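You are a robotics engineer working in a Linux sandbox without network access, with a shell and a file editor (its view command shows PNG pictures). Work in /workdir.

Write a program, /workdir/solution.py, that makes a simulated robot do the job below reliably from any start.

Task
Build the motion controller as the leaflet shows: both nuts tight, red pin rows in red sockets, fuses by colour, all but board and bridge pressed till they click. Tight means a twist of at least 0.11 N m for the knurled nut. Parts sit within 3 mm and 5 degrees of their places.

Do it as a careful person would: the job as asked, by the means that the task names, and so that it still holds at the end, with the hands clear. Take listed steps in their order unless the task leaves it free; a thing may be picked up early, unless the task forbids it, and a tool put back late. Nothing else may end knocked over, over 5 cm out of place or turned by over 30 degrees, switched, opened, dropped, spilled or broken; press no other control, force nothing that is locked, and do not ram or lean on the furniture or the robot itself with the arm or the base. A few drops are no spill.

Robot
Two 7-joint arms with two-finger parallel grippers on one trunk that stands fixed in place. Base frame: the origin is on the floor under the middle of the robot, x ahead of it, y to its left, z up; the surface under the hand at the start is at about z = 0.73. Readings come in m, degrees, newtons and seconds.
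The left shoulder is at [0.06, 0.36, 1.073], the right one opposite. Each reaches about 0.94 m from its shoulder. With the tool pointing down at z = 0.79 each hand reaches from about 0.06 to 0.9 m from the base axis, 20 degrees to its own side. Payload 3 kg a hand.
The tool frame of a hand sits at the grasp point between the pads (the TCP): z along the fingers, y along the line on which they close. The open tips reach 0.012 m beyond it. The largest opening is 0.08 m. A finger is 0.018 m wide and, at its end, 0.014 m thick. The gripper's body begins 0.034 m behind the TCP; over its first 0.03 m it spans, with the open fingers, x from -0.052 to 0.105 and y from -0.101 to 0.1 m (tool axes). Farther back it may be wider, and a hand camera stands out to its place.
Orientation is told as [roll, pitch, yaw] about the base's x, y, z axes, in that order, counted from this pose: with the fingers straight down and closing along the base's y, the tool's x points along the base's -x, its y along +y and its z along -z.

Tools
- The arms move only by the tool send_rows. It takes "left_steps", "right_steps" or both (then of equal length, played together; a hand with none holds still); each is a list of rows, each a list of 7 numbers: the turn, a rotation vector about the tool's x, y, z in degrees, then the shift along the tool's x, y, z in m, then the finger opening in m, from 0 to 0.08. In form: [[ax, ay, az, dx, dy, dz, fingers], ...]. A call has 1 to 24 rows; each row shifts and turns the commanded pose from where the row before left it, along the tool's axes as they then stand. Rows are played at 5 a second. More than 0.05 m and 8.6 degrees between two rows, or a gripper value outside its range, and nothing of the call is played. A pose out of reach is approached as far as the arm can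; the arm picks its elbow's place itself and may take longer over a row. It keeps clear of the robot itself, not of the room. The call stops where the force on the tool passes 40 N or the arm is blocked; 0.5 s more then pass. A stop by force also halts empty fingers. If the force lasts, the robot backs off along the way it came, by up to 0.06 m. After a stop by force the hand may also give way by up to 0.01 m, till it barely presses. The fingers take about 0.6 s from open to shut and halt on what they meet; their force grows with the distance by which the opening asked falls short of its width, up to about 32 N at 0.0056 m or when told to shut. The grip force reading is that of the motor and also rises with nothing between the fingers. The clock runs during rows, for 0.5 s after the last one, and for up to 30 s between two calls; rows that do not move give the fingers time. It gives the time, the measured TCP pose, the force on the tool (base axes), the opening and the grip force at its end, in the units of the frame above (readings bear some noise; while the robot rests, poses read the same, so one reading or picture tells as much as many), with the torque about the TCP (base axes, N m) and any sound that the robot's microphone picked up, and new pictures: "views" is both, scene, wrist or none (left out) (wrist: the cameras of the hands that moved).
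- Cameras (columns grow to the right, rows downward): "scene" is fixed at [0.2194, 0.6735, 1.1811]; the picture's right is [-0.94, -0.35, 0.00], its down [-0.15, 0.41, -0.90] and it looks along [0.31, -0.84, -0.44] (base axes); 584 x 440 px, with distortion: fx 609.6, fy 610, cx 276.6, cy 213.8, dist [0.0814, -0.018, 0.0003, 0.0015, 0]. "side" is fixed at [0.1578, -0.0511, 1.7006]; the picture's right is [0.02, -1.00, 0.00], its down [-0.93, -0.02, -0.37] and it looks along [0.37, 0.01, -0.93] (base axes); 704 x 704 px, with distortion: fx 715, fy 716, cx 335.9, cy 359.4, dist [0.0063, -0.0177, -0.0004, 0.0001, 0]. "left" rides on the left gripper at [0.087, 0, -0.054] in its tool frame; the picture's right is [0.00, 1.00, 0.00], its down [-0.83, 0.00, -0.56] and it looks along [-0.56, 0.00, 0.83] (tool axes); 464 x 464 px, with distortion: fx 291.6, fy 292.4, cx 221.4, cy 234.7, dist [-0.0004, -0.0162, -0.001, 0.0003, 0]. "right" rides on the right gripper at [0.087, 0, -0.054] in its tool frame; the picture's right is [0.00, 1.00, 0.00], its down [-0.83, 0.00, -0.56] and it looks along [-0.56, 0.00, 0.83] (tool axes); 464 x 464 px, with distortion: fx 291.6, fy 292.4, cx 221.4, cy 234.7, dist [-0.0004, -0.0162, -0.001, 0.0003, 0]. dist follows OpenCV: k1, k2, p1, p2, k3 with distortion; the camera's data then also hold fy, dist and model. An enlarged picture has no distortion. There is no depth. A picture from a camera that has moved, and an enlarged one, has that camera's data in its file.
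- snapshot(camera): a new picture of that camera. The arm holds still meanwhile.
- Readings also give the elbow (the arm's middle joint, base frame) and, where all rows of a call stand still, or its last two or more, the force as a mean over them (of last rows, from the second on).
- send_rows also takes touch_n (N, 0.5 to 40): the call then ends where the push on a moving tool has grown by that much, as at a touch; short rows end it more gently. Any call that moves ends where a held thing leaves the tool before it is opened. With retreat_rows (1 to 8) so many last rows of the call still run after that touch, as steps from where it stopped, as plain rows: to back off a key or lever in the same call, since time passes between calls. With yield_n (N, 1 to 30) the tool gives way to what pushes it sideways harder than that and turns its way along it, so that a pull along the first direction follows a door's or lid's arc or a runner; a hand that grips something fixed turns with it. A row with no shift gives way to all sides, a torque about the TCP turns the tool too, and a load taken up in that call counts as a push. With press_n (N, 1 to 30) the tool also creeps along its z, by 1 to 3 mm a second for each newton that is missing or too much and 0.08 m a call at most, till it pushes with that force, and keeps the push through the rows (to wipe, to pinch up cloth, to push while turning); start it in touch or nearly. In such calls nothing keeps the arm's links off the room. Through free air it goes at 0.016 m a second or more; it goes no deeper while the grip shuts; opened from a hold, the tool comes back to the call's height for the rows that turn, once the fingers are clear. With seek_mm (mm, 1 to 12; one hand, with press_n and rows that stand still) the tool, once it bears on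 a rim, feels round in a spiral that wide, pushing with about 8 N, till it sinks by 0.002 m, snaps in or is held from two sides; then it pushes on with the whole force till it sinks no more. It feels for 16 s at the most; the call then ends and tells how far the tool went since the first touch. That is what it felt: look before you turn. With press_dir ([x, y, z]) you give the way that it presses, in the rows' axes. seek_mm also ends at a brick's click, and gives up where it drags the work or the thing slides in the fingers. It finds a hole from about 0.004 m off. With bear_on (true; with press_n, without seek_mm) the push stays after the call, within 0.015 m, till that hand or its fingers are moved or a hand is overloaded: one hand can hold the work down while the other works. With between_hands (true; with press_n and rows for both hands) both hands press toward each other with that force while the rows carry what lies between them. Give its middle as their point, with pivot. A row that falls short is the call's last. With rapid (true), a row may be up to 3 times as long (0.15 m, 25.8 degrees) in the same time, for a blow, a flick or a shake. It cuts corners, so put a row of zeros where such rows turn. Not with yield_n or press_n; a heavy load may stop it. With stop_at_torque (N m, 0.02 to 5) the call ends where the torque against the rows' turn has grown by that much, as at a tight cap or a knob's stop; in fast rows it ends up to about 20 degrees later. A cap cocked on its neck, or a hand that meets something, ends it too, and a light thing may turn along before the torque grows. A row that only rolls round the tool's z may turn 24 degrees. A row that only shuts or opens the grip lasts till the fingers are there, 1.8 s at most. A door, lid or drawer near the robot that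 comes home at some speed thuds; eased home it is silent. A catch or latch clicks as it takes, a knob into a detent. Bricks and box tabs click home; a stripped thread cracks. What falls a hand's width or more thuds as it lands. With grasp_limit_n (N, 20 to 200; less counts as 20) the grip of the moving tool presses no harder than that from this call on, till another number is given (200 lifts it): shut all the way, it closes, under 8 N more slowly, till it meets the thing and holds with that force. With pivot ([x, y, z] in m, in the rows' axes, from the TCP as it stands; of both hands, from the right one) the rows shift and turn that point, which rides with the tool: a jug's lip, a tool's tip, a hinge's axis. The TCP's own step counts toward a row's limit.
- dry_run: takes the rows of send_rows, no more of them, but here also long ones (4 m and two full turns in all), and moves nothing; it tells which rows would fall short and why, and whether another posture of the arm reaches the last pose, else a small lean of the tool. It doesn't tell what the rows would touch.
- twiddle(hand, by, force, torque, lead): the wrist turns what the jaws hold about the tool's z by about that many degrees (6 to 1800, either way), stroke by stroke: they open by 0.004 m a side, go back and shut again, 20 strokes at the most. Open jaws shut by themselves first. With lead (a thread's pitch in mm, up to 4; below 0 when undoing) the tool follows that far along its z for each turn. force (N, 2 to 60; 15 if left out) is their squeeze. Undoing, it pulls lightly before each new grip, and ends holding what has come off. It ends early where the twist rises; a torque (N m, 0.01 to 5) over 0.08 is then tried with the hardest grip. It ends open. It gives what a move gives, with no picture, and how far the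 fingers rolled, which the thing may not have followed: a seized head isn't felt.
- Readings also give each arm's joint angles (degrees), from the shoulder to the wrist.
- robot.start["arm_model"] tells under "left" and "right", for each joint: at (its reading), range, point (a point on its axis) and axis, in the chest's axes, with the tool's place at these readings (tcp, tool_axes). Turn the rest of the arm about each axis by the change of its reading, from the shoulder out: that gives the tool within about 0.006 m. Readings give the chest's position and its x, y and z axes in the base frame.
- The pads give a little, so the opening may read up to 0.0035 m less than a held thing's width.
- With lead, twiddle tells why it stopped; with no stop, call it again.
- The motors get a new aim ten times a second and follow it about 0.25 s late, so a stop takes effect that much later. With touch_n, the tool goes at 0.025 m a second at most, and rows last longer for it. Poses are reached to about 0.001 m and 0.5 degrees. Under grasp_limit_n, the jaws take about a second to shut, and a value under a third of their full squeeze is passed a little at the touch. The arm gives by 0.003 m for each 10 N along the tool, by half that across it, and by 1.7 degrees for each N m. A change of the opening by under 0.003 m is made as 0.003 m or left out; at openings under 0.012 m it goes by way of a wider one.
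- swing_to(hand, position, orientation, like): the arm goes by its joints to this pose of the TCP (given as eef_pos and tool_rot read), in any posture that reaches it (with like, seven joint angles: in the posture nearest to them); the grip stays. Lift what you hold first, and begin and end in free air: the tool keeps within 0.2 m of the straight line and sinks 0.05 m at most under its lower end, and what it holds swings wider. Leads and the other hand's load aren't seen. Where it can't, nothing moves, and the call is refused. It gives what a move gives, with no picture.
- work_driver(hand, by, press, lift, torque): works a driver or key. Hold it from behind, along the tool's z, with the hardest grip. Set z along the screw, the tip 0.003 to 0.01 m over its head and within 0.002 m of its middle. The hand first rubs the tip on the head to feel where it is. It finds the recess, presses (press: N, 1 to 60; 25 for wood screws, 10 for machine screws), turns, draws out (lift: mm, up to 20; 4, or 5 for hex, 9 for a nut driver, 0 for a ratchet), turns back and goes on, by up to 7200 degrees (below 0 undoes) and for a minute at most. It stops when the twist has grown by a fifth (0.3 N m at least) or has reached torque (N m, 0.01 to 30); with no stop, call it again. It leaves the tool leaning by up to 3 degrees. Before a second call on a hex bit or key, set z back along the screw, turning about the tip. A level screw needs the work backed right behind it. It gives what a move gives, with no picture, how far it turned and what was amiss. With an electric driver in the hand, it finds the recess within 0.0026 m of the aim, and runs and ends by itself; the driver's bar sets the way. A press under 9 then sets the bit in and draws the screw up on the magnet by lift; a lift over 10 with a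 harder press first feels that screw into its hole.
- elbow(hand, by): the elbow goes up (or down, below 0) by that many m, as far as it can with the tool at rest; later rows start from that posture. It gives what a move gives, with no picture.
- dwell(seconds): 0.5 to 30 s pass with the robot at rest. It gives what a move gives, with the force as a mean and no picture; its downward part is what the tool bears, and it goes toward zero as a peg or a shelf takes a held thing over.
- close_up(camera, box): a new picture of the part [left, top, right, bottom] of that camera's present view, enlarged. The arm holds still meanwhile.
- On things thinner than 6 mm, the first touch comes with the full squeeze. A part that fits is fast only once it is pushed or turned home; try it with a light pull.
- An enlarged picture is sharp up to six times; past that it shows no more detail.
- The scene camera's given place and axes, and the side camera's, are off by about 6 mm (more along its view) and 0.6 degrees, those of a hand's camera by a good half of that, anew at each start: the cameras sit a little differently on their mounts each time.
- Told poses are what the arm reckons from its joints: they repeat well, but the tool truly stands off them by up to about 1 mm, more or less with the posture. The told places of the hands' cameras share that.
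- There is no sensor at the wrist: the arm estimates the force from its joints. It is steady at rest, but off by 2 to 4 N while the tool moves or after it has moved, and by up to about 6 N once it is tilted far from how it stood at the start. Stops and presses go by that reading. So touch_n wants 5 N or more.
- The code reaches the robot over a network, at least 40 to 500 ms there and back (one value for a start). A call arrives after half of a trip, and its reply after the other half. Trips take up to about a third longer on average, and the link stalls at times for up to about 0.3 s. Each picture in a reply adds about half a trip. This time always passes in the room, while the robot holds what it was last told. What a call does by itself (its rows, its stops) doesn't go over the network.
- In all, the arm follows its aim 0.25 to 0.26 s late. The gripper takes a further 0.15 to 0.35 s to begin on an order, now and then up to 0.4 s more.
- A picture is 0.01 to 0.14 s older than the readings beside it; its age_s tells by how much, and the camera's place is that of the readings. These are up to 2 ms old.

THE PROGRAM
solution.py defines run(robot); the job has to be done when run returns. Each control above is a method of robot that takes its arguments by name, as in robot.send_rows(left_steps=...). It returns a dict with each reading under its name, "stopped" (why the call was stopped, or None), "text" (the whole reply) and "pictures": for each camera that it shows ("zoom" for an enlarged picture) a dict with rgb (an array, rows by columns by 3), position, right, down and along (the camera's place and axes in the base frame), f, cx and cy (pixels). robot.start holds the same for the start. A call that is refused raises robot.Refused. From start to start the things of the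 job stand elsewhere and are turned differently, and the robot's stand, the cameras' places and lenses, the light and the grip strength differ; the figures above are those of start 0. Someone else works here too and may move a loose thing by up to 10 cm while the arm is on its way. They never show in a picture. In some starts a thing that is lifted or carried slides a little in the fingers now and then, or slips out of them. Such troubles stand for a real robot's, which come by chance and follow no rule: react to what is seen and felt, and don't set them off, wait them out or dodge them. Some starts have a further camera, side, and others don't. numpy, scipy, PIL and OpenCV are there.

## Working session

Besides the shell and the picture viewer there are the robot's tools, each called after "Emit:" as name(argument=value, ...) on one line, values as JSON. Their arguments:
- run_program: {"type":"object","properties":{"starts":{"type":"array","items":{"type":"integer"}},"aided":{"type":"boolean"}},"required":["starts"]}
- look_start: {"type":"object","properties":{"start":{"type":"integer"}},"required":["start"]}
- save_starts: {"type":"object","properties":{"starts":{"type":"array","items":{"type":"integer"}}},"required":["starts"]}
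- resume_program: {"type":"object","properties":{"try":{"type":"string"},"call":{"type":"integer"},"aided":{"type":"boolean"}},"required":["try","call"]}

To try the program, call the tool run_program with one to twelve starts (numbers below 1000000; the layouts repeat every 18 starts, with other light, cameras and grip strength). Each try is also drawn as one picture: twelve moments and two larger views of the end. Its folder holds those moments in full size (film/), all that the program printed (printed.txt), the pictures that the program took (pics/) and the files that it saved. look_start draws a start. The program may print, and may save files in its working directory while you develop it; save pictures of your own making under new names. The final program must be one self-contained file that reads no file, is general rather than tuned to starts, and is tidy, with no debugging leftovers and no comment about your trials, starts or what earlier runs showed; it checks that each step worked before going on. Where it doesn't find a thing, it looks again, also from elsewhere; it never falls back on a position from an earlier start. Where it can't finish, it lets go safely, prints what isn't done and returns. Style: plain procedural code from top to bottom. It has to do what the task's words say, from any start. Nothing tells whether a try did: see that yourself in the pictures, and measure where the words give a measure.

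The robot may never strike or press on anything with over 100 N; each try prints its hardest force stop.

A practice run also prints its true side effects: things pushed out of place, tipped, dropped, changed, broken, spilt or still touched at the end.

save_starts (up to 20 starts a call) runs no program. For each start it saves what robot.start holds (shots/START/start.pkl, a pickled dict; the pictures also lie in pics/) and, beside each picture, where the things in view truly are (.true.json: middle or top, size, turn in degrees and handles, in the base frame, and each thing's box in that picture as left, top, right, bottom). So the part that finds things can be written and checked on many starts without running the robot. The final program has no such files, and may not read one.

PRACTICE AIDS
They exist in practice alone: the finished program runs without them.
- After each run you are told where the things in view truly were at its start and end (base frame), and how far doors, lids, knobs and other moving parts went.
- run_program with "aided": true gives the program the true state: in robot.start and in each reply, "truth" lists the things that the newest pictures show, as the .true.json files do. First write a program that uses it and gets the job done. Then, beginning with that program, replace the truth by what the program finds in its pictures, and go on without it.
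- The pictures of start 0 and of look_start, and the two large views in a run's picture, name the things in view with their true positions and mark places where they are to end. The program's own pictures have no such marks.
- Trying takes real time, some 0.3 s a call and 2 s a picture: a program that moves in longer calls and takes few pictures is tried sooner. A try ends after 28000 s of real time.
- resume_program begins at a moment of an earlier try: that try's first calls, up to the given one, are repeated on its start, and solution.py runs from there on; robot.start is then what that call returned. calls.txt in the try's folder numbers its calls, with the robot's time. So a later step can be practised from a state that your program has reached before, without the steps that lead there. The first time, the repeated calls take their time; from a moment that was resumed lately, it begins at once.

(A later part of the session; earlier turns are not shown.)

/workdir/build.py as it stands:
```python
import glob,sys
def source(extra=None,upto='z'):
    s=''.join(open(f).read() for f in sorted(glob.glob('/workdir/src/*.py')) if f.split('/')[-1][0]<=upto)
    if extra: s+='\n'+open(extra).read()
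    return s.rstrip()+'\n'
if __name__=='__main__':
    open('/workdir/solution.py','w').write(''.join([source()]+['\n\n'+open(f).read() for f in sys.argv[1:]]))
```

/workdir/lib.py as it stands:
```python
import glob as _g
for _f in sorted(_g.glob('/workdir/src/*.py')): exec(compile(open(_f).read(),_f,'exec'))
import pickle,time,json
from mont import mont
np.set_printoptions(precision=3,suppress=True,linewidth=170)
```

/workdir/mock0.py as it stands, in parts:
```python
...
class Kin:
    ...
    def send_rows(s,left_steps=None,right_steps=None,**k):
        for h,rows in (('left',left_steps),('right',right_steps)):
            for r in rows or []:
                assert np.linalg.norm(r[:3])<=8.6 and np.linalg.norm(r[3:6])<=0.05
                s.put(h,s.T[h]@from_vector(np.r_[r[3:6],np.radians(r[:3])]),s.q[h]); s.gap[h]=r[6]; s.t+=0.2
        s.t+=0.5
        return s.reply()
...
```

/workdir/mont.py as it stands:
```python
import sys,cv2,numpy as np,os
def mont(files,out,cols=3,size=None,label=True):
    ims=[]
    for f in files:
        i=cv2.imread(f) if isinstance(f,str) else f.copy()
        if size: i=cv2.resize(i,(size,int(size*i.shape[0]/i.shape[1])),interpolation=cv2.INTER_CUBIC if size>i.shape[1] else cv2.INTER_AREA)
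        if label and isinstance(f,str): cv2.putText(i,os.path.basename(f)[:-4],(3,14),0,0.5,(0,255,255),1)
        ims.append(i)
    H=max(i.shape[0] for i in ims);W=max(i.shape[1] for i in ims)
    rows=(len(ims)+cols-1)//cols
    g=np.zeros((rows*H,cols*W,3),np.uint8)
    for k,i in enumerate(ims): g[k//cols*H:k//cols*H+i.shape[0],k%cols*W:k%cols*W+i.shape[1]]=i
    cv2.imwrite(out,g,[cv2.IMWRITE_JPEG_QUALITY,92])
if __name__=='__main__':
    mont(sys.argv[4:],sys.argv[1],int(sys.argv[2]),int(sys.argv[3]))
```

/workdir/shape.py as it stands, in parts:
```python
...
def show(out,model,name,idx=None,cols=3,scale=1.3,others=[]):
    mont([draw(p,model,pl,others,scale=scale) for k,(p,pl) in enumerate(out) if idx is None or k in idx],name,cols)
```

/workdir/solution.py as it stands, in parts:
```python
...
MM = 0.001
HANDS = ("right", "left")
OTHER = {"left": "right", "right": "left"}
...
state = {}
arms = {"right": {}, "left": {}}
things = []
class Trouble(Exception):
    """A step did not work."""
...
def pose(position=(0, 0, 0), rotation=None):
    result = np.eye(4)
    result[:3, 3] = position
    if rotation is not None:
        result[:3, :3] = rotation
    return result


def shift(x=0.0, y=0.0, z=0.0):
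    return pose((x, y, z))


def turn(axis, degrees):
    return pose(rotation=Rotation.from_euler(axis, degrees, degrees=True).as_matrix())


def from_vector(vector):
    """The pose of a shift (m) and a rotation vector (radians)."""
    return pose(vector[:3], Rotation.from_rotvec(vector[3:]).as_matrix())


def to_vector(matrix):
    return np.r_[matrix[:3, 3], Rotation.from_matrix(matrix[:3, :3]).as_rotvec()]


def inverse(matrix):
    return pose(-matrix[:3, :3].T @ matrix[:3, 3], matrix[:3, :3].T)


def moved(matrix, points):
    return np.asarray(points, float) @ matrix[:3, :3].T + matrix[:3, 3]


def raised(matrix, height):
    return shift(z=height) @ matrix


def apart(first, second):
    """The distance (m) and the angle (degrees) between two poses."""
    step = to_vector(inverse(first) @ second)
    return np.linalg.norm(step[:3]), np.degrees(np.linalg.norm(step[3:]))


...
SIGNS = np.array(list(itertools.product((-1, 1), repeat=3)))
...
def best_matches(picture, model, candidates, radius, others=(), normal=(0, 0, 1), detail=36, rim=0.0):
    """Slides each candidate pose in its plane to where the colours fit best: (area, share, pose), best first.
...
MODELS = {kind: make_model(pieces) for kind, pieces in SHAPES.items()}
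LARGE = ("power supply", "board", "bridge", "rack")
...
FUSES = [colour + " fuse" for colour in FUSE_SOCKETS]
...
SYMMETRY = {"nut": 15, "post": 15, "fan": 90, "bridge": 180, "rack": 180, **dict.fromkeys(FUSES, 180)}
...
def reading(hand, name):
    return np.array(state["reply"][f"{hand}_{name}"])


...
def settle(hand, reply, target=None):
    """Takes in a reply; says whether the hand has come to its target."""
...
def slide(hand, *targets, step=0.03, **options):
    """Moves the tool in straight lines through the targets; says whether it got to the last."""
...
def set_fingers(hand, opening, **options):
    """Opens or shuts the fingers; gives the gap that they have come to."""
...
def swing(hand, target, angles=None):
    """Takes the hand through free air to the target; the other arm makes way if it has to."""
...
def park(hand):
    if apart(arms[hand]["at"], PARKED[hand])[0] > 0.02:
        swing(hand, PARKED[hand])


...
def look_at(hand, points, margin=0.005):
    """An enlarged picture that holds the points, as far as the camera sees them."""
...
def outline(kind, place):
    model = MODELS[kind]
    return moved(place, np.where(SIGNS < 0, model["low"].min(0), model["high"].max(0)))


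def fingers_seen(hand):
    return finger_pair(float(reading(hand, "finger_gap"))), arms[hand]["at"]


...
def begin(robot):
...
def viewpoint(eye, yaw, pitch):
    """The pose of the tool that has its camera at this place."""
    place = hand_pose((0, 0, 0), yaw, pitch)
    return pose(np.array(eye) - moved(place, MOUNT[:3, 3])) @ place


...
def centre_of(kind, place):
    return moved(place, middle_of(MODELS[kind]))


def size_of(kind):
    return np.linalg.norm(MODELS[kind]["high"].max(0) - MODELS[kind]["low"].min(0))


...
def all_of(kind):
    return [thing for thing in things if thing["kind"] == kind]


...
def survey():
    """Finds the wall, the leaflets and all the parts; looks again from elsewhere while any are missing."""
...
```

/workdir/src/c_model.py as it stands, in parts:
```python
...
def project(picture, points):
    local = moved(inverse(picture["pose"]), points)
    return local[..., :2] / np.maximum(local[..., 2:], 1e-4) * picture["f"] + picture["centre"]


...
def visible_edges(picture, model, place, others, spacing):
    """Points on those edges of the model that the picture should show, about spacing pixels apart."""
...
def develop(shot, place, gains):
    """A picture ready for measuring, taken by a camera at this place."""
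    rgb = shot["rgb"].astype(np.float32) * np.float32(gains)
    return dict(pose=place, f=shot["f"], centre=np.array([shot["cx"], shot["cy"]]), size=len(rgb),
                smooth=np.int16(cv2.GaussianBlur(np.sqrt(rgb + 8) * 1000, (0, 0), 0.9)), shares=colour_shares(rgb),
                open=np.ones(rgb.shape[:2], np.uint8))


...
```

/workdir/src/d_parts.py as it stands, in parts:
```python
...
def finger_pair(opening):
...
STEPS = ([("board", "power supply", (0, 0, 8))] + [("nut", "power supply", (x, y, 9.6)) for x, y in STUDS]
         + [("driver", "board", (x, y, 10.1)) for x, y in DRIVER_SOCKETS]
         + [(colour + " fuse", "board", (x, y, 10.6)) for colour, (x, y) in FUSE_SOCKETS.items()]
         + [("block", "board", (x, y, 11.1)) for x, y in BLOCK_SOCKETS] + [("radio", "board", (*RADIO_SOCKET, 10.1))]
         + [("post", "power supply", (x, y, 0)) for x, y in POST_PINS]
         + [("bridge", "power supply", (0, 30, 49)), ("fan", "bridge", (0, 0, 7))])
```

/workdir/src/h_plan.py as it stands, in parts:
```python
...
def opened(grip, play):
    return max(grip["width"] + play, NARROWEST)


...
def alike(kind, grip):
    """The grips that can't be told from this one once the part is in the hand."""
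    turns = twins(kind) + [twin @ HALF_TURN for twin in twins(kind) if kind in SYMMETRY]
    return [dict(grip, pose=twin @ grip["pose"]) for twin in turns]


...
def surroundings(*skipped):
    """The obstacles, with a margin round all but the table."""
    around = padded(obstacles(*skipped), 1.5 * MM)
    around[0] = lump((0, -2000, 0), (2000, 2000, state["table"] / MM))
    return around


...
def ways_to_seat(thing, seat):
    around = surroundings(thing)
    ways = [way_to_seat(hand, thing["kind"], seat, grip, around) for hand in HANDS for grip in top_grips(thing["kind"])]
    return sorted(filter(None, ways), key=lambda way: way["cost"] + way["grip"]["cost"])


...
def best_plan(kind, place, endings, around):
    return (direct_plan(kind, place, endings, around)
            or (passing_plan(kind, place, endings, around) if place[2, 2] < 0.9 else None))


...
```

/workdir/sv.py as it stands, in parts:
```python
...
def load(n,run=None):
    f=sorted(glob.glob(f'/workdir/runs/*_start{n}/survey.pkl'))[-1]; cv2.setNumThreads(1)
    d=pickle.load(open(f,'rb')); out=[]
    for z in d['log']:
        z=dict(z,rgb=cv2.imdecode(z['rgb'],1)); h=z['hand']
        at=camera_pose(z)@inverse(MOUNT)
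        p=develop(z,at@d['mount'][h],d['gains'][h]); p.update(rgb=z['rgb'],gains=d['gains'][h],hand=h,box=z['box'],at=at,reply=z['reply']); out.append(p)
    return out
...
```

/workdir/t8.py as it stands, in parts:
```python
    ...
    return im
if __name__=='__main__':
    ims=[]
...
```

View /workdir/v/a.jpg

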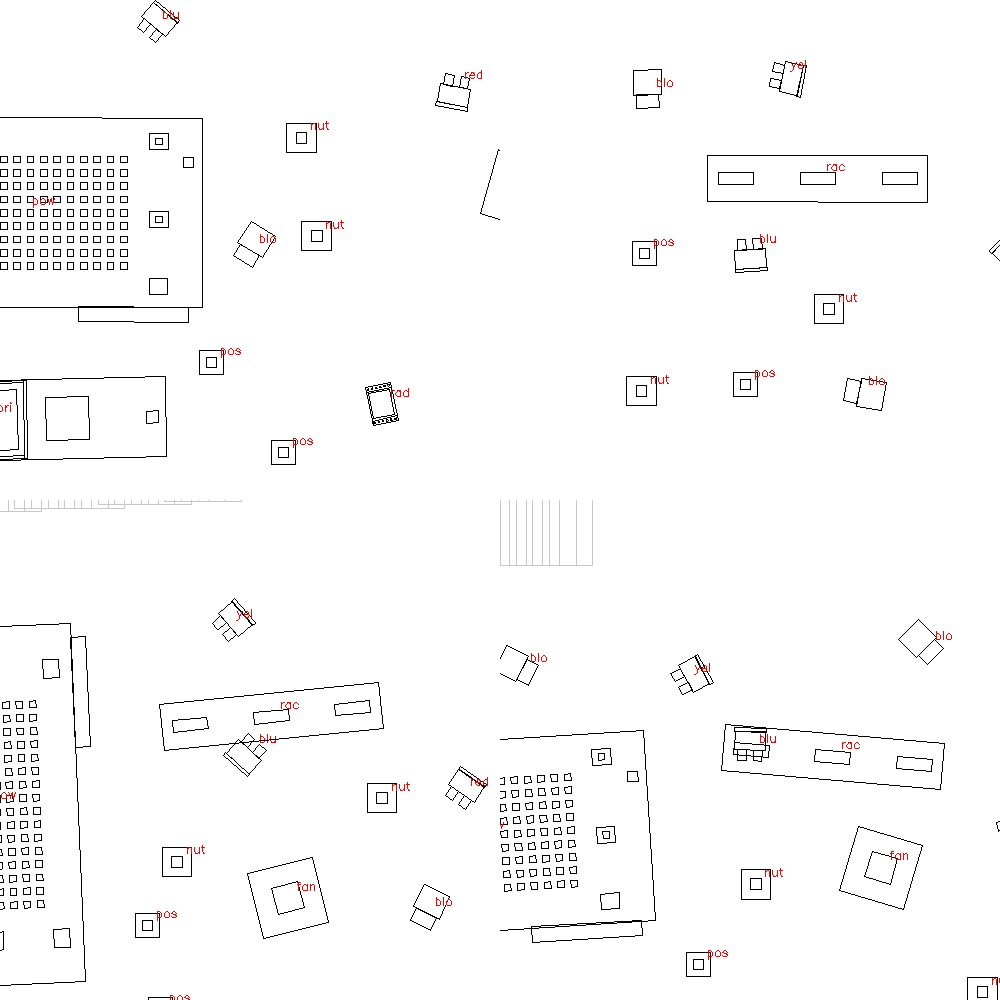

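```bash
cd /workdir; cat > src/i_measure.py <<'EOF'
# ---------------------------------------------------------------------------------------------
# Measuring parts from near by
# ---------------------------------------------------------------------------------------------

def scene_round(thing, hand):
    """What may hide the thing or lie behind it: the fingers and the things near it."""
    centre = centre_of(thing["kind"], thing["pose"])
    near = [other for other in things if other is not thing and other["pose"] is not None
            and np.linalg.norm(centre_of(other["kind"], other["pose"]) - centre)
            < 0.04 + (size_of(other["kind"]) + size_of(thing["kind"])) / 2]
    hands = [one for one in HANDS if one == hand or np.linalg.norm(arms[one]["at"][:3, 3] - centre) < 0.1]
    return [fingers_seen(one) for one in hands] + [(MODELS[other["kind"]], other["pose"]) for other in near]


def spun(kind, place, rotation):
    """The pose after a turn, given in the base frame, about the part's middle."""
    centre = centre_of(kind, place)
    return pose(centre) @ rotation @ pose(-centre) @ place


def identify(pictures, thing, hand, candidates, radius, slack, axes=None, normal=(0, 0, 1), tries=3):
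    """The pose near one of the candidates that fits the last picture's colours and all the pictures' edges."""
    model, others = MODELS[thing["kind"]], scene_round(thing, hand)
    detail = 130 if thing["kind"] in LARGE else 50
    fits = []
    for _, _, guess in best_matches(pictures[-1], model, candidates, radius, others, normal, detail)[:tries]:
        place, edges = fit_pose(pictures, model, guess, slack, others, axes, windows=(8, 6, 4, 2.5, 1.5))
        colours = best_matches(pictures[-1], model, [place], 0, others, normal, detail)[0][1]
        fits.append((place, edges * np.clip(colours / 0.4, 0, 1), edges + colours))
    return max(fits, key=lambda fit: fit[2])[:2]


def measure_loose(hand, thing, earlier=()):
    """The pose of a part that rests on the table, and the pictures; None if it isn't where it was."""
    kind, place = thing["kind"], thing["pose"]
    reach = 0.003 if earlier else 0.012
    pictures = [*earlier, look_at(hand, outline(kind, place), reach + 0.003)]
    turns = (0,) if earlier or SYMMETRY.get(kind) == 15 else range(-8, 9, 2) if kind in LARGE else range(0, 360, 10)
    candidates = [spun(kind, place, turn("z", angle)) for angle in turns]
    place, score = identify(pictures, thing, hand, candidates, reach, (3, 3, 0.6, 0.6, 0.6, 6))
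    return (place if score > 0.42 else None), pictures


def measure_held(hand, earlier=()):
    """Finds how the part sits in the fingers; says whether it is there."""
    arm = arms[hand]
    thing = arm["thing"]
    picture = look_at(hand, outline(thing["kind"], arm["at"] @ arm["held"]), 0.008)
    tool = arm["at"]
    thing["pose"] = tool @ arm["held"]
    angles = (0, 3, -3) if thing["kind"] in LARGE else (0, 7, -7, 15, -15)
    candidates = [tool @ turn("y", angle) @ arm["held"] for angle in angles]
    place, score = identify([picture], thing, hand, candidates, 0.007, (1.0, 0.3, 3, 1, 5, 1), tool[:3, :3], tool[:3, 0])
    if score > 0.42:
        thing["pose"], arm["held"] = place, inverse(tool) @ place
    return score > 0.42


def move_assembly(base, place):
    """Takes in a new pose of something in the controller; all that is joined to it goes along."""
    change = place @ inverse(base["pose"])
    for thing in things:
        if thing["seated"] or thing["kind"] == "power supply":
            thing["pose"] = change @ thing["pose"]


def measure_supply():
    """Finds the power supply exactly, and which way round it stands."""
    supply = all_of("power supply")[0]
    centre = supply["pose"][:3, 3]
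    hand = "right" if centre[1] < 0 else "left"
    pictures = []
    for aside in (0.05, -0.05):
        swing(hand, viewpoint(centre + (-0.12, aside, 0.22), 0, 5))
        pictures.append(look_at(hand, outline("power supply", supply["pose"]), 0.02))
        candidates = [spun("power supply", supply["pose"], turn("z", half + angle))
                      for half in (0, 180) for angle in np.arange(-6, 6.1, 1.5)]
        place, score = identify(pictures, supply, hand, candidates, 0.02, (3, 3, 1, 0.3, 0.3, 2), tries=4)
        if score > 0.42:
            supply["pose"] = place
    if score <= 0.42:
        raise Trouble("the power supply could not be measured")


def measure_seat(hand, base, seat, reach):
    """Measures again what a part is to be seated on, seen from the hand that holds the part."""
    near = moved(seat, SIGNS * (0.03, 0.03, 0.005))
    pictures = [look_at(hand, outline(base["kind"], base["pose"]))]
    if base["kind"] != "bridge" and arms[hand]["thing"]["kind"] not in LARGE:
        pictures.append(look_at(hand, near))
    arms[hand]["thing"]["pose"] = arms[hand]["at"] @ arms[hand]["held"]
    place, share = fit_pose(pictures, MODELS[base["kind"]], base["pose"], (reach, reach, 0.7, 0.2, 0.2, 0.5),
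                            scene_round(base, hand), windows=(8, 6, 4, 2.5, 1.5))
    if share > 0.42:
        move_assembly(base, place)
    return share > 0.42


EOF
cat > src/j_handle.py <<'EOF'
# ---------------------------------------------------------------------------------------------
# Picking parts up, passing them over and putting them down
# ---------------------------------------------------------------------------------------------

def is_holding(hand, width):
    gap = float(reading(hand, "finger_gap"))
    return max(width - 4.5 * MM, 1.2 * MM) < gap < width + 2 * MM


def close_on(hand, thing, place, grip):
    """Shuts the fingers on a part; says whether they have it."""
    arm = arms[hand]
    held = inverse(arm["at"]) @ place
    set_fingers(hand, 0)
    if not is_holding(hand, grip["width"]):
        set_fingers(hand, opened(grip, PICK_PLAY))
        return False
    # The pads bring the part to their middle and square it up.
    error = to_vector(held @ grip["pose"]) * (1, 0, 1, 0, 1, 0)
    arm.update(thing=thing, held=from_vector(error) @ inverse(grip["pose"]), width=grip["width"])
    return True


def let_go(hand, play):
    arm = arms[hand]
    set_fingers(hand, opened(arm, play))
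    arm.update(thing=None, held=None)


def nearest_twin(kind, place, expected):
    return min((place @ twin["pose"] for twin in alike(kind, dict(pose=np.eye(4)))),
               key=lambda one: apart(one, expected)[1])


def pick(thing, way):
    """Takes the part off the table; says False if it lies otherwise than the plan supposed."""
    hand, grip, kind, planned = way["hand"], way["grip"], thing["kind"], thing["pose"]
    swing(hand, planned @ grip["pose"] @ shift(z=-BACK), way["angles"])
    set_fingers(hand, opened(grip, PICK_PLAY))
    pictures = ()
    for back in (0.02, 0.0):
        place, pictures = measure_loose(hand, thing, pictures)
        if place is None:
            raise Trouble(f"the {kind} is not where it was")
        thing["pose"] = nearest_twin(kind, place, planned)
        if apart(thing["pose"], planned)[1] > 12:
            return False
        tool = thing["pose"] @ grip["pose"]
        if back:
            slide(hand, tool @ shift(z=-back))
    slide(hand, tool, step=0.007, touch_n=8)
    if not close_on(hand, thing, thing["pose"], grip):
        slide(hand, tool @ shift(z=-BACK))
        raise Trouble(f"the fingers missed the {kind}")
    slide(hand, raised(tool, 0.008), raised(tool, LIFT), step=0.012)
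    if not (is_holding(hand, grip["width"]) and measure_held(hand)):
        raise Trouble(f"the {kind} is not in the hand")
    return True


def put_down(hand, spot, angles):
    arm = arms[hand]
    thing = arm["thing"]
    swing(hand, raised(spot @ inverse(arm["held"]), LIFT), angles)
    measure_held(hand)
    tool = spot @ inverse(arm["held"])
    slide(hand, raised(tool, 0.005), step=0.012)
    slide(hand, raised(tool, -0.002), step=0.002, touch_n=5)
    let_go(hand, PICK_PLAY)
    thing["pose"] = spot
    slide(hand, tool @ shift(z=-0.01), tool @ shift(z=-BACK), step=0.012)


def pass_over(giver, taken, meeting):
    """The other hand takes the part out of the giver's fingers."""
    taker, thing = OTHER[giver], arms[giver]["thing"]
    kind = thing["kind"]
    swing(giver, meeting["place"] @ inverse(arms[giver]["held"]), meeting["angles"][giver])
    if not measure_held(giver):
        raise Trouble(f"the {kind} is not in the hand")
    set_fingers(taker, opened(taken, PICK_PLAY))
    swing(taker, thing["pose"] @ taken["pose"] @ shift(z=-BACK), meeting["angles"][taker])
    pictures = []
    for reach, back in ((0.008, 0.02), (0.003, 0.0)):
        pictures.append(look_at(taker, outline(kind, thing["pose"]), reach + 0.003))
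        axes = arms[taker]["at"][:3, :3]
        place, score = identify(pictures, thing, taker, [thing["pose"]], reach, (2, 2, 1.5, 2, 2, 2), axes, axes[:, 2])
        if score <= 0.42:
            raise Trouble(f"the {kind} is not seen in the other hand")
        thing["pose"] = place
        slide(taker, place @ taken["pose"] @ shift(z=-back), step=0.015 if back else 0.007, **({} if back else dict(touch_n=8)))
    if not close_on(taker, thing, place, taken):
        raise Trouble(f"the fingers missed the {kind}")
    let_go(giver, PICK_PLAY)
    slide(giver, arms[giver]["at"] @ shift(z=-0.012), arms[giver]["at"] @ shift(z=-BACK), step=0.012)
    park(giver)
    if not (is_holding(taker, taken["width"]) and measure_held(taker)):
        raise Trouble(f"the {kind} is not in the hand")


# ---------------------------------------------------------------------------------------------
# Seating parts
# ---------------------------------------------------------------------------------------------

# How far above its seat a part begins to meet what it is seated on (mm).
ENTRY = {"board": 12, "nut": 10.4, "driver": 6, "block": 8, "radio": 6, "post": 12.3, "bridge": 10.3, "fan": 6,
         **dict.fromkeys(FUSES, 6.5)}


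def bring_over(hand, base, offset, way):
    """Brings the part in the hand just above its seat; gives the pose that the tool has once it is home."""
    arm = arms[hand]
    kind = arm["thing"]["kind"]
    entry = ENTRY[kind] * MM

    def home():
        return base["pose"] @ offset @ way["twin"] @ inverse(arm["held"])

    swing(hand, raised(home(), LIFT), way["angles"])
    for reach, height in ((2.0, entry + 0.006), (0.7, entry + 0.002)):
        if not measure_held(hand):
            raise Trouble(f"the {kind} is not in the hand")
        measure_seat(hand, base, base["pose"] @ offset, reach)
        slide(hand, raised(home(), height), step=0.012 if reach > 1 else 0.003)
    return home()


def press_home(hand, tool, force):
    arm = arms[hand]
    down = (arm["at"][:3, :3].T @ (0, 0, -1)).tolist()
    rows = {hand + "_steps": [[0.0] * 6 + [arm["opening"]]] * 5}
    settle(hand, state["robot"].send_rows(**rows, press_n=force, seek_mm=3, press_dir=down))
    return (arm["at"] @ inverse(tool))[:3, 3]


EOF
cat > xdev.py <<'EOF'
import pickle, time, os, sys
np.set_printoptions(precision=2, suppress=True, linewidth=170)
DEV = dict(calls=0, say=False, shots=[], fits=[], draw=True)
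class Proxy:
    def __init__(s, robot): s._r = robot; s.Refused = robot.Refused; s.start = robot.start
    def __getattr__(s, name):
        f = getattr(s._r, name)
        def call(**k):
            r = f(**k); DEV['calls'] += 1
            if name == 'close_up':
                z = dict(r['pictures']['zoom']); DEV['rgb'] = z['rgb']; z['rgb'] = cv2.imencode('.png', z['rgb'])[1]
                DEV['shots'].append(dict(z, hand=k['camera'], call=DEV['calls']))
            else:
                if r.get('stopped'): print('  #%d %s STOPPED: %s' % (DEV['calls'], name, r['stopped']))
                if DEV['say'] or 'press_n' in k or name == 'twiddle':
                    print('  #%d %s' % (DEV['calls'], name), ' | '.join(l for l in r['text'].splitlines() if not l.startswith(('left_', 'right_', 'chest', 'time_s'))))
            return r
        return call
_take = take_picture
def take_picture(hand, box):
    p = _take(hand, box); p['id'] = len(DEV['shots']) - 1; DEV['shots'][-1].update(pose=p['pose'], gains=arms[hand]['gains']); return p
_fit = fit_pose
def kind_of(model): return next((k for k, m in MODELS.items() if m is model), None)
def fit_pose(pictures, model, place, slack, others=(), axes=None, windows=(6, 4, 2.5, 1.5), expected=None):
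    out = _fit(pictures, model, place, slack, others, axes, windows, expected)
    if DEV.get('log') and kind_of(model):
        DEV['fits'].append(dict(ids=[p['id'] for p in pictures], kind=kind_of(model), start=place, slack=slack, axes=axes, out=out, call=DEV['calls'],
                                others=[(kind_of(m) or 2 * m['low'][0, 1], p) for m, p in others]))
    return out
def _wrap(name, show):
    f = globals()[name]
    def g(*a, **k):
        pre = show(a, k, None, None); out = f(*a, **k); show(a, k, out, pre); return out
    globals()[name] = g
def delta(a, b):
    v = to_vector(inverse(a) @ b); return np.r_[v[:3] / MM, np.degrees(v[3:])].round(1)
_wrap('identify', lambda a, k, out, pre: a[1]['pose'] if out is None else print('  #%d %s %s %s %.2f' % (DEV['calls'], sys._getframe(2).f_code.co_name, a[2], delta(pre, out[0]), out[1])))
_wrap('measure_seat', lambda a, k, out, pre: a[1]['pose'] @ inverse(a[1]['pose']) @ a[2] if out is None else None)
_seat = measure_seat
def measure_seat(hand, base, seat, reach):
    off = inverse(base['pose']) @ seat; ok = _seat(hand, base, seat, reach)
    print('  #%d seat %s %.2f' % (DEV['calls'], delta(seat, base['pose'] @ off), DEV['fits'][-1]['out'][1])); return ok
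def checkpoint(name):
    keep = {k: v for k, v in state.items() if k not in ('robot', 'reply')}
    pickle.dump(dict(things=things, arms=arms, state=keep, calls=DEV['calls']), open(f'cp_{name}.pkl', 'wb'))
    print('CHECKPOINT', name, 'call', DEV['calls'], 'time', state['reply']['time_s'])
def restore(robot, path):
    cv2.setNumThreads(1); d = pickle.load(open(path, 'rb')); things[:] = d['things']; arms.update(d['arms']); state.update(d['state'], robot=Proxy(robot), reply=robot.start); DEV.update(calls=d['calls'], log=True)
def finish():
    pickle.dump(dict(shots=DEV['shots'], fits=DEV['fits']), open('log.pkl', 'wb'))
EOF
cat > x3.py <<'EOF'
def fetch(kind, base, at, index=0):
    thing = [t for t in all_of(kind) if not t['seated']][index]; base = all_of(base)[0]; offset = pose(np.array(at) * MM)
    for _ in range(4):
        E = ways_to_seat(thing, base['pose'] @ offset); around = surroundings(thing)
        plan = best_plan(kind, thing['pose'], E, around)
        print(kind, plan['pick']['hand'], 'meeting' in plan, round(plan['cost'], 1))
        if pick(thing, plan['pick']): break
    if 'meeting' in plan: pass_over(plan['pick']['hand'], plan['taken'], plan['meeting'])
    hand = plan['ending']['hand']
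    return thing, hand, bring_over(hand, base, offset, plan['ending']), base, offset
def run(robot):
    begin(Proxy(robot))
    try:
        survey(); DEV['log'] = True; measure_supply(); checkpoint('survey')
        thing, hand, tool, base, offset = fetch(*STEPS[0]); checkpoint('over')
        print(press_home(hand, tool, 8) / MM, reading(hand, 'force'))
        let_go(hand, SEAT_PLAY); slide(hand, raised(arms[hand]['at'], LIFT)); thing.update(pose=base['pose'] @ offset, seated=True)
        checkpoint('board')
        thing, hand, tool, base, offset = fetch(*STEPS[1]); checkpoint('nut')
    finally: finish()
EOF
python3 build.py xdev.py x3.py; python3 -c "import ast;ast.parse(open('solution.py').read())"
```

```text
(no output)
```

Emit:
run_program(starts=[0])

```text
start 0: the program crashed; ended at 88 s after 69 calls; force stops 0; side effects: ctl nut0 is still touched; picture: runs/011_start0/film.png
truly, at the start (base frame, m): power supply middle [0.503, -0.131, 0.755], turned -90.0 degrees; control board middle [0.603, 0.095, 0.742], turned -70.0 degrees; fan bridge middle [0.383, -0.11, 0.736], turned 91.0 degrees; stepper driver middle [0.442, 0.121, 0.737], turned -56.0 degrees; stepper driver middle [0.569, 0.26, 0.737], turned -10.0 degrees; stepper driver middle [0.469, 0.238, 0.737], turned -176.0 degrees; stepper driver middle [0.38, 0.204, 0.737], turned -178.0 degrees; stepper driver middle [0.423, 0.058, 0.737], turned 23.0 degrees; stepper driver middle [0.385, 0.156, 0.737], turned 66.0 degrees; radio module middle [0.392, -0.346, 0.738], turned 6.0 degrees; ten amp fuse middle [0.579, -0.39, 0.733], turned -101.0 degrees; fifteen amp fuse middle [0.621, -0.211, 0.733], turned 50.0 degrees; twenty amp fuse middle [0.665, -0.327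, 0.745], turned -89.0 degrees; terminal block middle [0.488, -0.268, 0.736], turned 58.0 degrees; terminal block middle [0.671, -0.121, 0.736], turned 108.0 degrees; terminal block middle [0.61, -0.091, 0.736], turned -112.0 degrees
truly, at the end (base frame, m): power supply middle [0.498, -0.05, 0.755], turned -90.0 degrees; control board middle [0.501, -0.05, 0.782], turned -90.0 degrees; fan bridge middle [0.383, -0.11, 0.736], turned 91.0 degrees; stepper driver middle [0.442, 0.121, 0.737], turned -56.0 degrees; stepper driver middle [0.569, 0.26, 0.737], turned -10.0 degrees; stepper driver middle [0.469, 0.238, 0.737], turned -176.0 degrees; stepper driver middle [0.38, 0.204, 0.737], turned -178.0 degrees; stepper driver middle [0.423, 0.058, 0.737], turned 23.0 degrees; stepper driver middle [0.385, 0.156, 0.737], turned 66.0 degrees; radio module middle [0.392, -0.346, 0.738], turned 6.0 degrees; ten amp fuse middle [0.579, -0.39, 0.733], turned -101.0 degrees; fifteen amp fuse middle [0.621, -0.211, 0.733], turned 50.0 degrees; twenty amp fuse middle [0.665, -0.327, 0.745], turned -89.0 degrees; terminal block middle [0.488, -0.268, 0.736], turned 58.0 degrees; terminal block middle [0.671, -0.121, 0.736], turned 108.0 degrees; terminal block middle [0.61, -0.091, 0.736], turned -112.0 degrees
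  #36 measure_supply right [-0.9 -1.   2.2  0.1  0.  -0. ] 0.95
  #38 measure_supply right [-0.  -0.1  0.2  0.  -0.1  0. ] 0.95
CHECKPOINT survey call 38 time 39.2
board right False 0.3
  #42 measure_loose right [-1.8 -1.   0.6 -0.1  0.1  0. ] 0.84
  #44 measure_loose right [ 0.5 -0.1 -0.   0.   0.1 -0. ] 0.74
  #48 measure_held right [-0.5  0.1 -0.1 -0.1 -0.1  0. ] 0.88
  #50 measure_held right [-0.  0.  0. -0. -0. -0.] 0.88
  #51 seat [-0.6 -0.7 -0.1 -0.   0.  -0. ] 0.68
  #53 measure_held right [ 0.   0.  -0.   0.1  0.   0. ] 0.88
  #54 seat [-0.  -0.  -0.2 -0.   0.  -0. ] 0.76
CHECKPOINT over call 55 time 59.6
  #56 send_rows STOPPED: stopped in row 5 (right hand): it sank and bears again, or is held from two sides; the commanded pose is now the measured one
  #56 send_rows right joints allow a turn about the tool's z of: [220.0, -190.0] | the right tool went since the first touch: [-0.0015, -0.0042, -0.0011] | stopped in row 5 (right hand): it sank and bears again, or is held from two sides; the commanded pose is now the measured one
[ 7.33  7.97 -3.5 ] [-0.4 -0.6  0.3]
CHECKPOINT board call 58 time 76.1
nut right False 0.8
  #61 measure_loose right [-2.2  2.2  0.7  0.5 -0.1 -1.4] 0.61
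  #63 measure_loose right [-0.4 -1.5  2.  -0.4  0.4  1. ] 0.52
  #67 measure_held right [ 0.2  0.6 -1.2  0.6 -0.2 -0. ] 0.58
  #69 measure_held right [ -1.2  -5.4  -0.1 -17.2   5.4  -0.1] 0.24
Traceback (most recent call last):
  File "solution.py", line 1709, in run
    thing, hand, tool, base, offset = fetch(*STEPS[1]); checkpoint('nut')
                                      ~~~~~^^^^^^^^^^^
  File "solution.py", line 1700, in fetch
    return thing, hand, bring_over(hand, base, offset, plan['ending']), base, offset
                        ~~~~~~~~~~^^^^^^^^^^^^^^^^^^^^^^^^^^^^^^^^^^^^
  File "solution.py", line 1625, in bring_over
    raise Trouble(f"the {kind} is not in the hand")
<run_path>.Trouble: the nut is not in the hand
```

View /workdir/runs/011_start0/film.png

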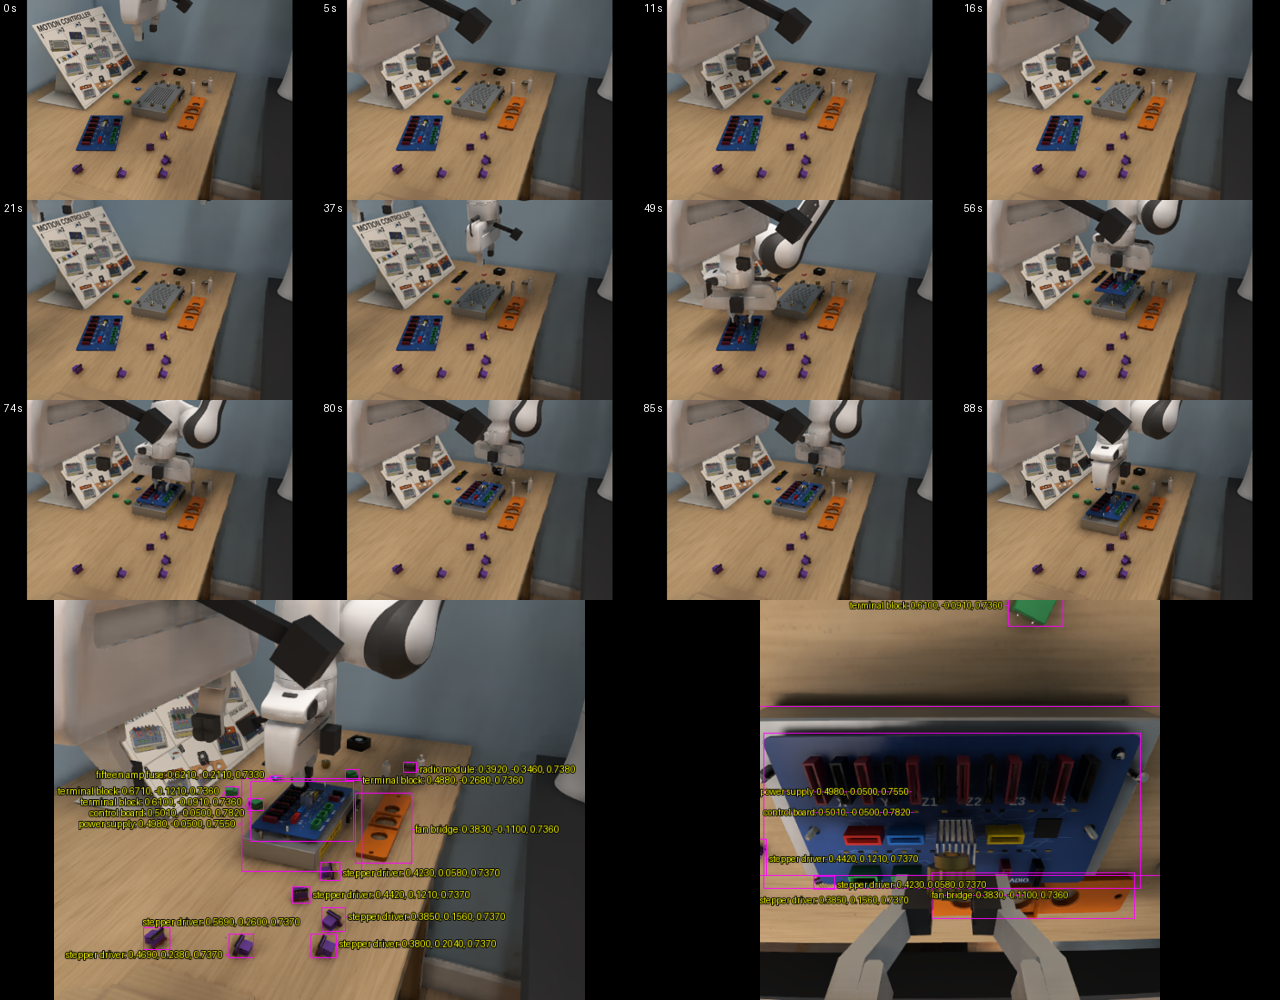

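```bash
cd /workdir; tail -38 runs/011_start0/calls.txt | cut -c1-220; ls runs/011_start0 runs/011_start0/film; python3 -c "
import pickle
for c in ('survey','over'):
  d=pickle.load(open(f'runs/011_start0/cp_{c}.pkl','rb'))
  print([(t['kind'],t['pose'][:3,3].round(4)) for t in d['things'][:2]])"
```

```text
32 21.1 s close_up
33 21.3 s close_up
34 21.5 s close_up
35 37.1 s swing_to
36 37.2 s close_up
37 39.2 s swing_to
38 39.3 s close_up
39 43.2 s swing_to
40 46.2 s swing_to
41 47.8 s send_rows
42 47.9 s close_up
43 49.0 s send_rows
44 49.1 s close_up
45 50.7 s send_rows
46 51.9 s send_rows
47 53.3 s send_rows
48 53.4 s close_up
49 55.9 s swing_to
50 56.0 s close_up
51 56.6 s close_up
52 57.8 s send_rows
53 57.9 s close_up
54 58.4 s close_up
55 59.6 s send_rows
56 73.9 s send_rows
57 75.1 s send_rows
58 76.1 s send_rows
59 77.7 s swing_to
60 79.7 s send_rows
61 79.8 s close_up
62 80.8 s send_rows
63 80.9 s close_up
64 82.3 s send_rows
65 83.5 s send_rows
66 85.0 s send_rows
67 85.2 s close_up
68 87.5 s swing_to
69 87.6 s close_up
runs/011_start0:
calls.txt
cp_board.pkl
cp_over.pkl
cp_survey.pkl
film
film.png
log.pkl
pics
printed.txt
solution.py

runs/011_start0/film:
00_0s.png
01_5s.png
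02_11s.png
03_16s.png
04_21s.png
05_37s.png
06_49s.png
07_56s.png
08_74s.png
09_80s.png
10_85s.png
11_88s.png
[('board', array([0.6053, 0.0943, 0.73  ])), ('power supply', array([ 0.508 , -0.1313,  0.7627]))]
[('board', array([ 0.5072, -0.1307,  0.7883])), ('power supply', array([ 0.5073, -0.1307,  0.7624]))]
```

```bash
cd /workdir; cat > lg.py <<'EOF'
from lib import *
import sys
class Log:
    def __init__(s,run):
        f=glob.glob(f'/workdir/runs/{run}*/log.pkl'); assert len(f)==1,f
        d=pickle.load(open(f[0],'rb')); s.shots,s.fits=d['shots'],d['fits']
    def pic(s,i):
        z=s.shots[i]; z=dict(z,rgb=cv2.imdecode(z['rgb'],1)); p=develop(z,z['pose'],z['gains']); p.update(rgb=z['rgb'],gains=z['gains'],call=z['call']); return p
    def id(s,call): return [i for i,z in enumerate(s.shots) if z['call']==call][0]
    def others(s,f): return [(MODELS[k] if isinstance(k,str) else finger_pair(k),p) for k,p in f['others']]
    def best(s,call):
        F=[f for f in s.fits if f['call']==call]; return max(F,key=lambda f:f['out'][1]) if F else None
    def show(s,call,draw=True,size=464):
        p=s.pic(s.id(call)); im=bgr(p); im=cv2.resize(im,(size,size),interpolation=cv2.INTER_CUBIC)
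        f=s.best(call) or s.best(call+1)
        if f and draw: overlay(im,p,MODELS[f['kind']],f['out'][0],s.others(f))
        cv2.putText(im,f"#{call} "+(f"{f['kind']} {f['out'][1]:.2f}" if f else ''),(4,14),0,0.5,(255,255,255)); return im
import glob
def bgr(p): return np.ascontiguousarray(np.clip((p['rgb']*p['gains'])[...,::-1],0,255).astype(np.uint8))
def overlay(im,p,model,place,others=(),col=(0,255,0)):
    e=visible_edges(p,model,place,list(others),5); k=len(im)/p['size']
    for u in project(p,moved(place,e['points'])): cv2.circle(im,tuple(np.int32(((u+.5)*k-.5)*16)),10,col,-1,cv2.LINE_AA,4)
    return im
if __name__=='__main__':
    L=Log(sys.argv[1]); ims=[L.show(abs(int(c)),int(c)>0) for c in sys.argv[2:]]
    mont(ims,'v/a.jpg',min(3,len(ims)) if len(ims)!=4 else 2,464)
EOF
python3 lg.py 011 61 63 67 69 53 54
```

```text
(no output)
```

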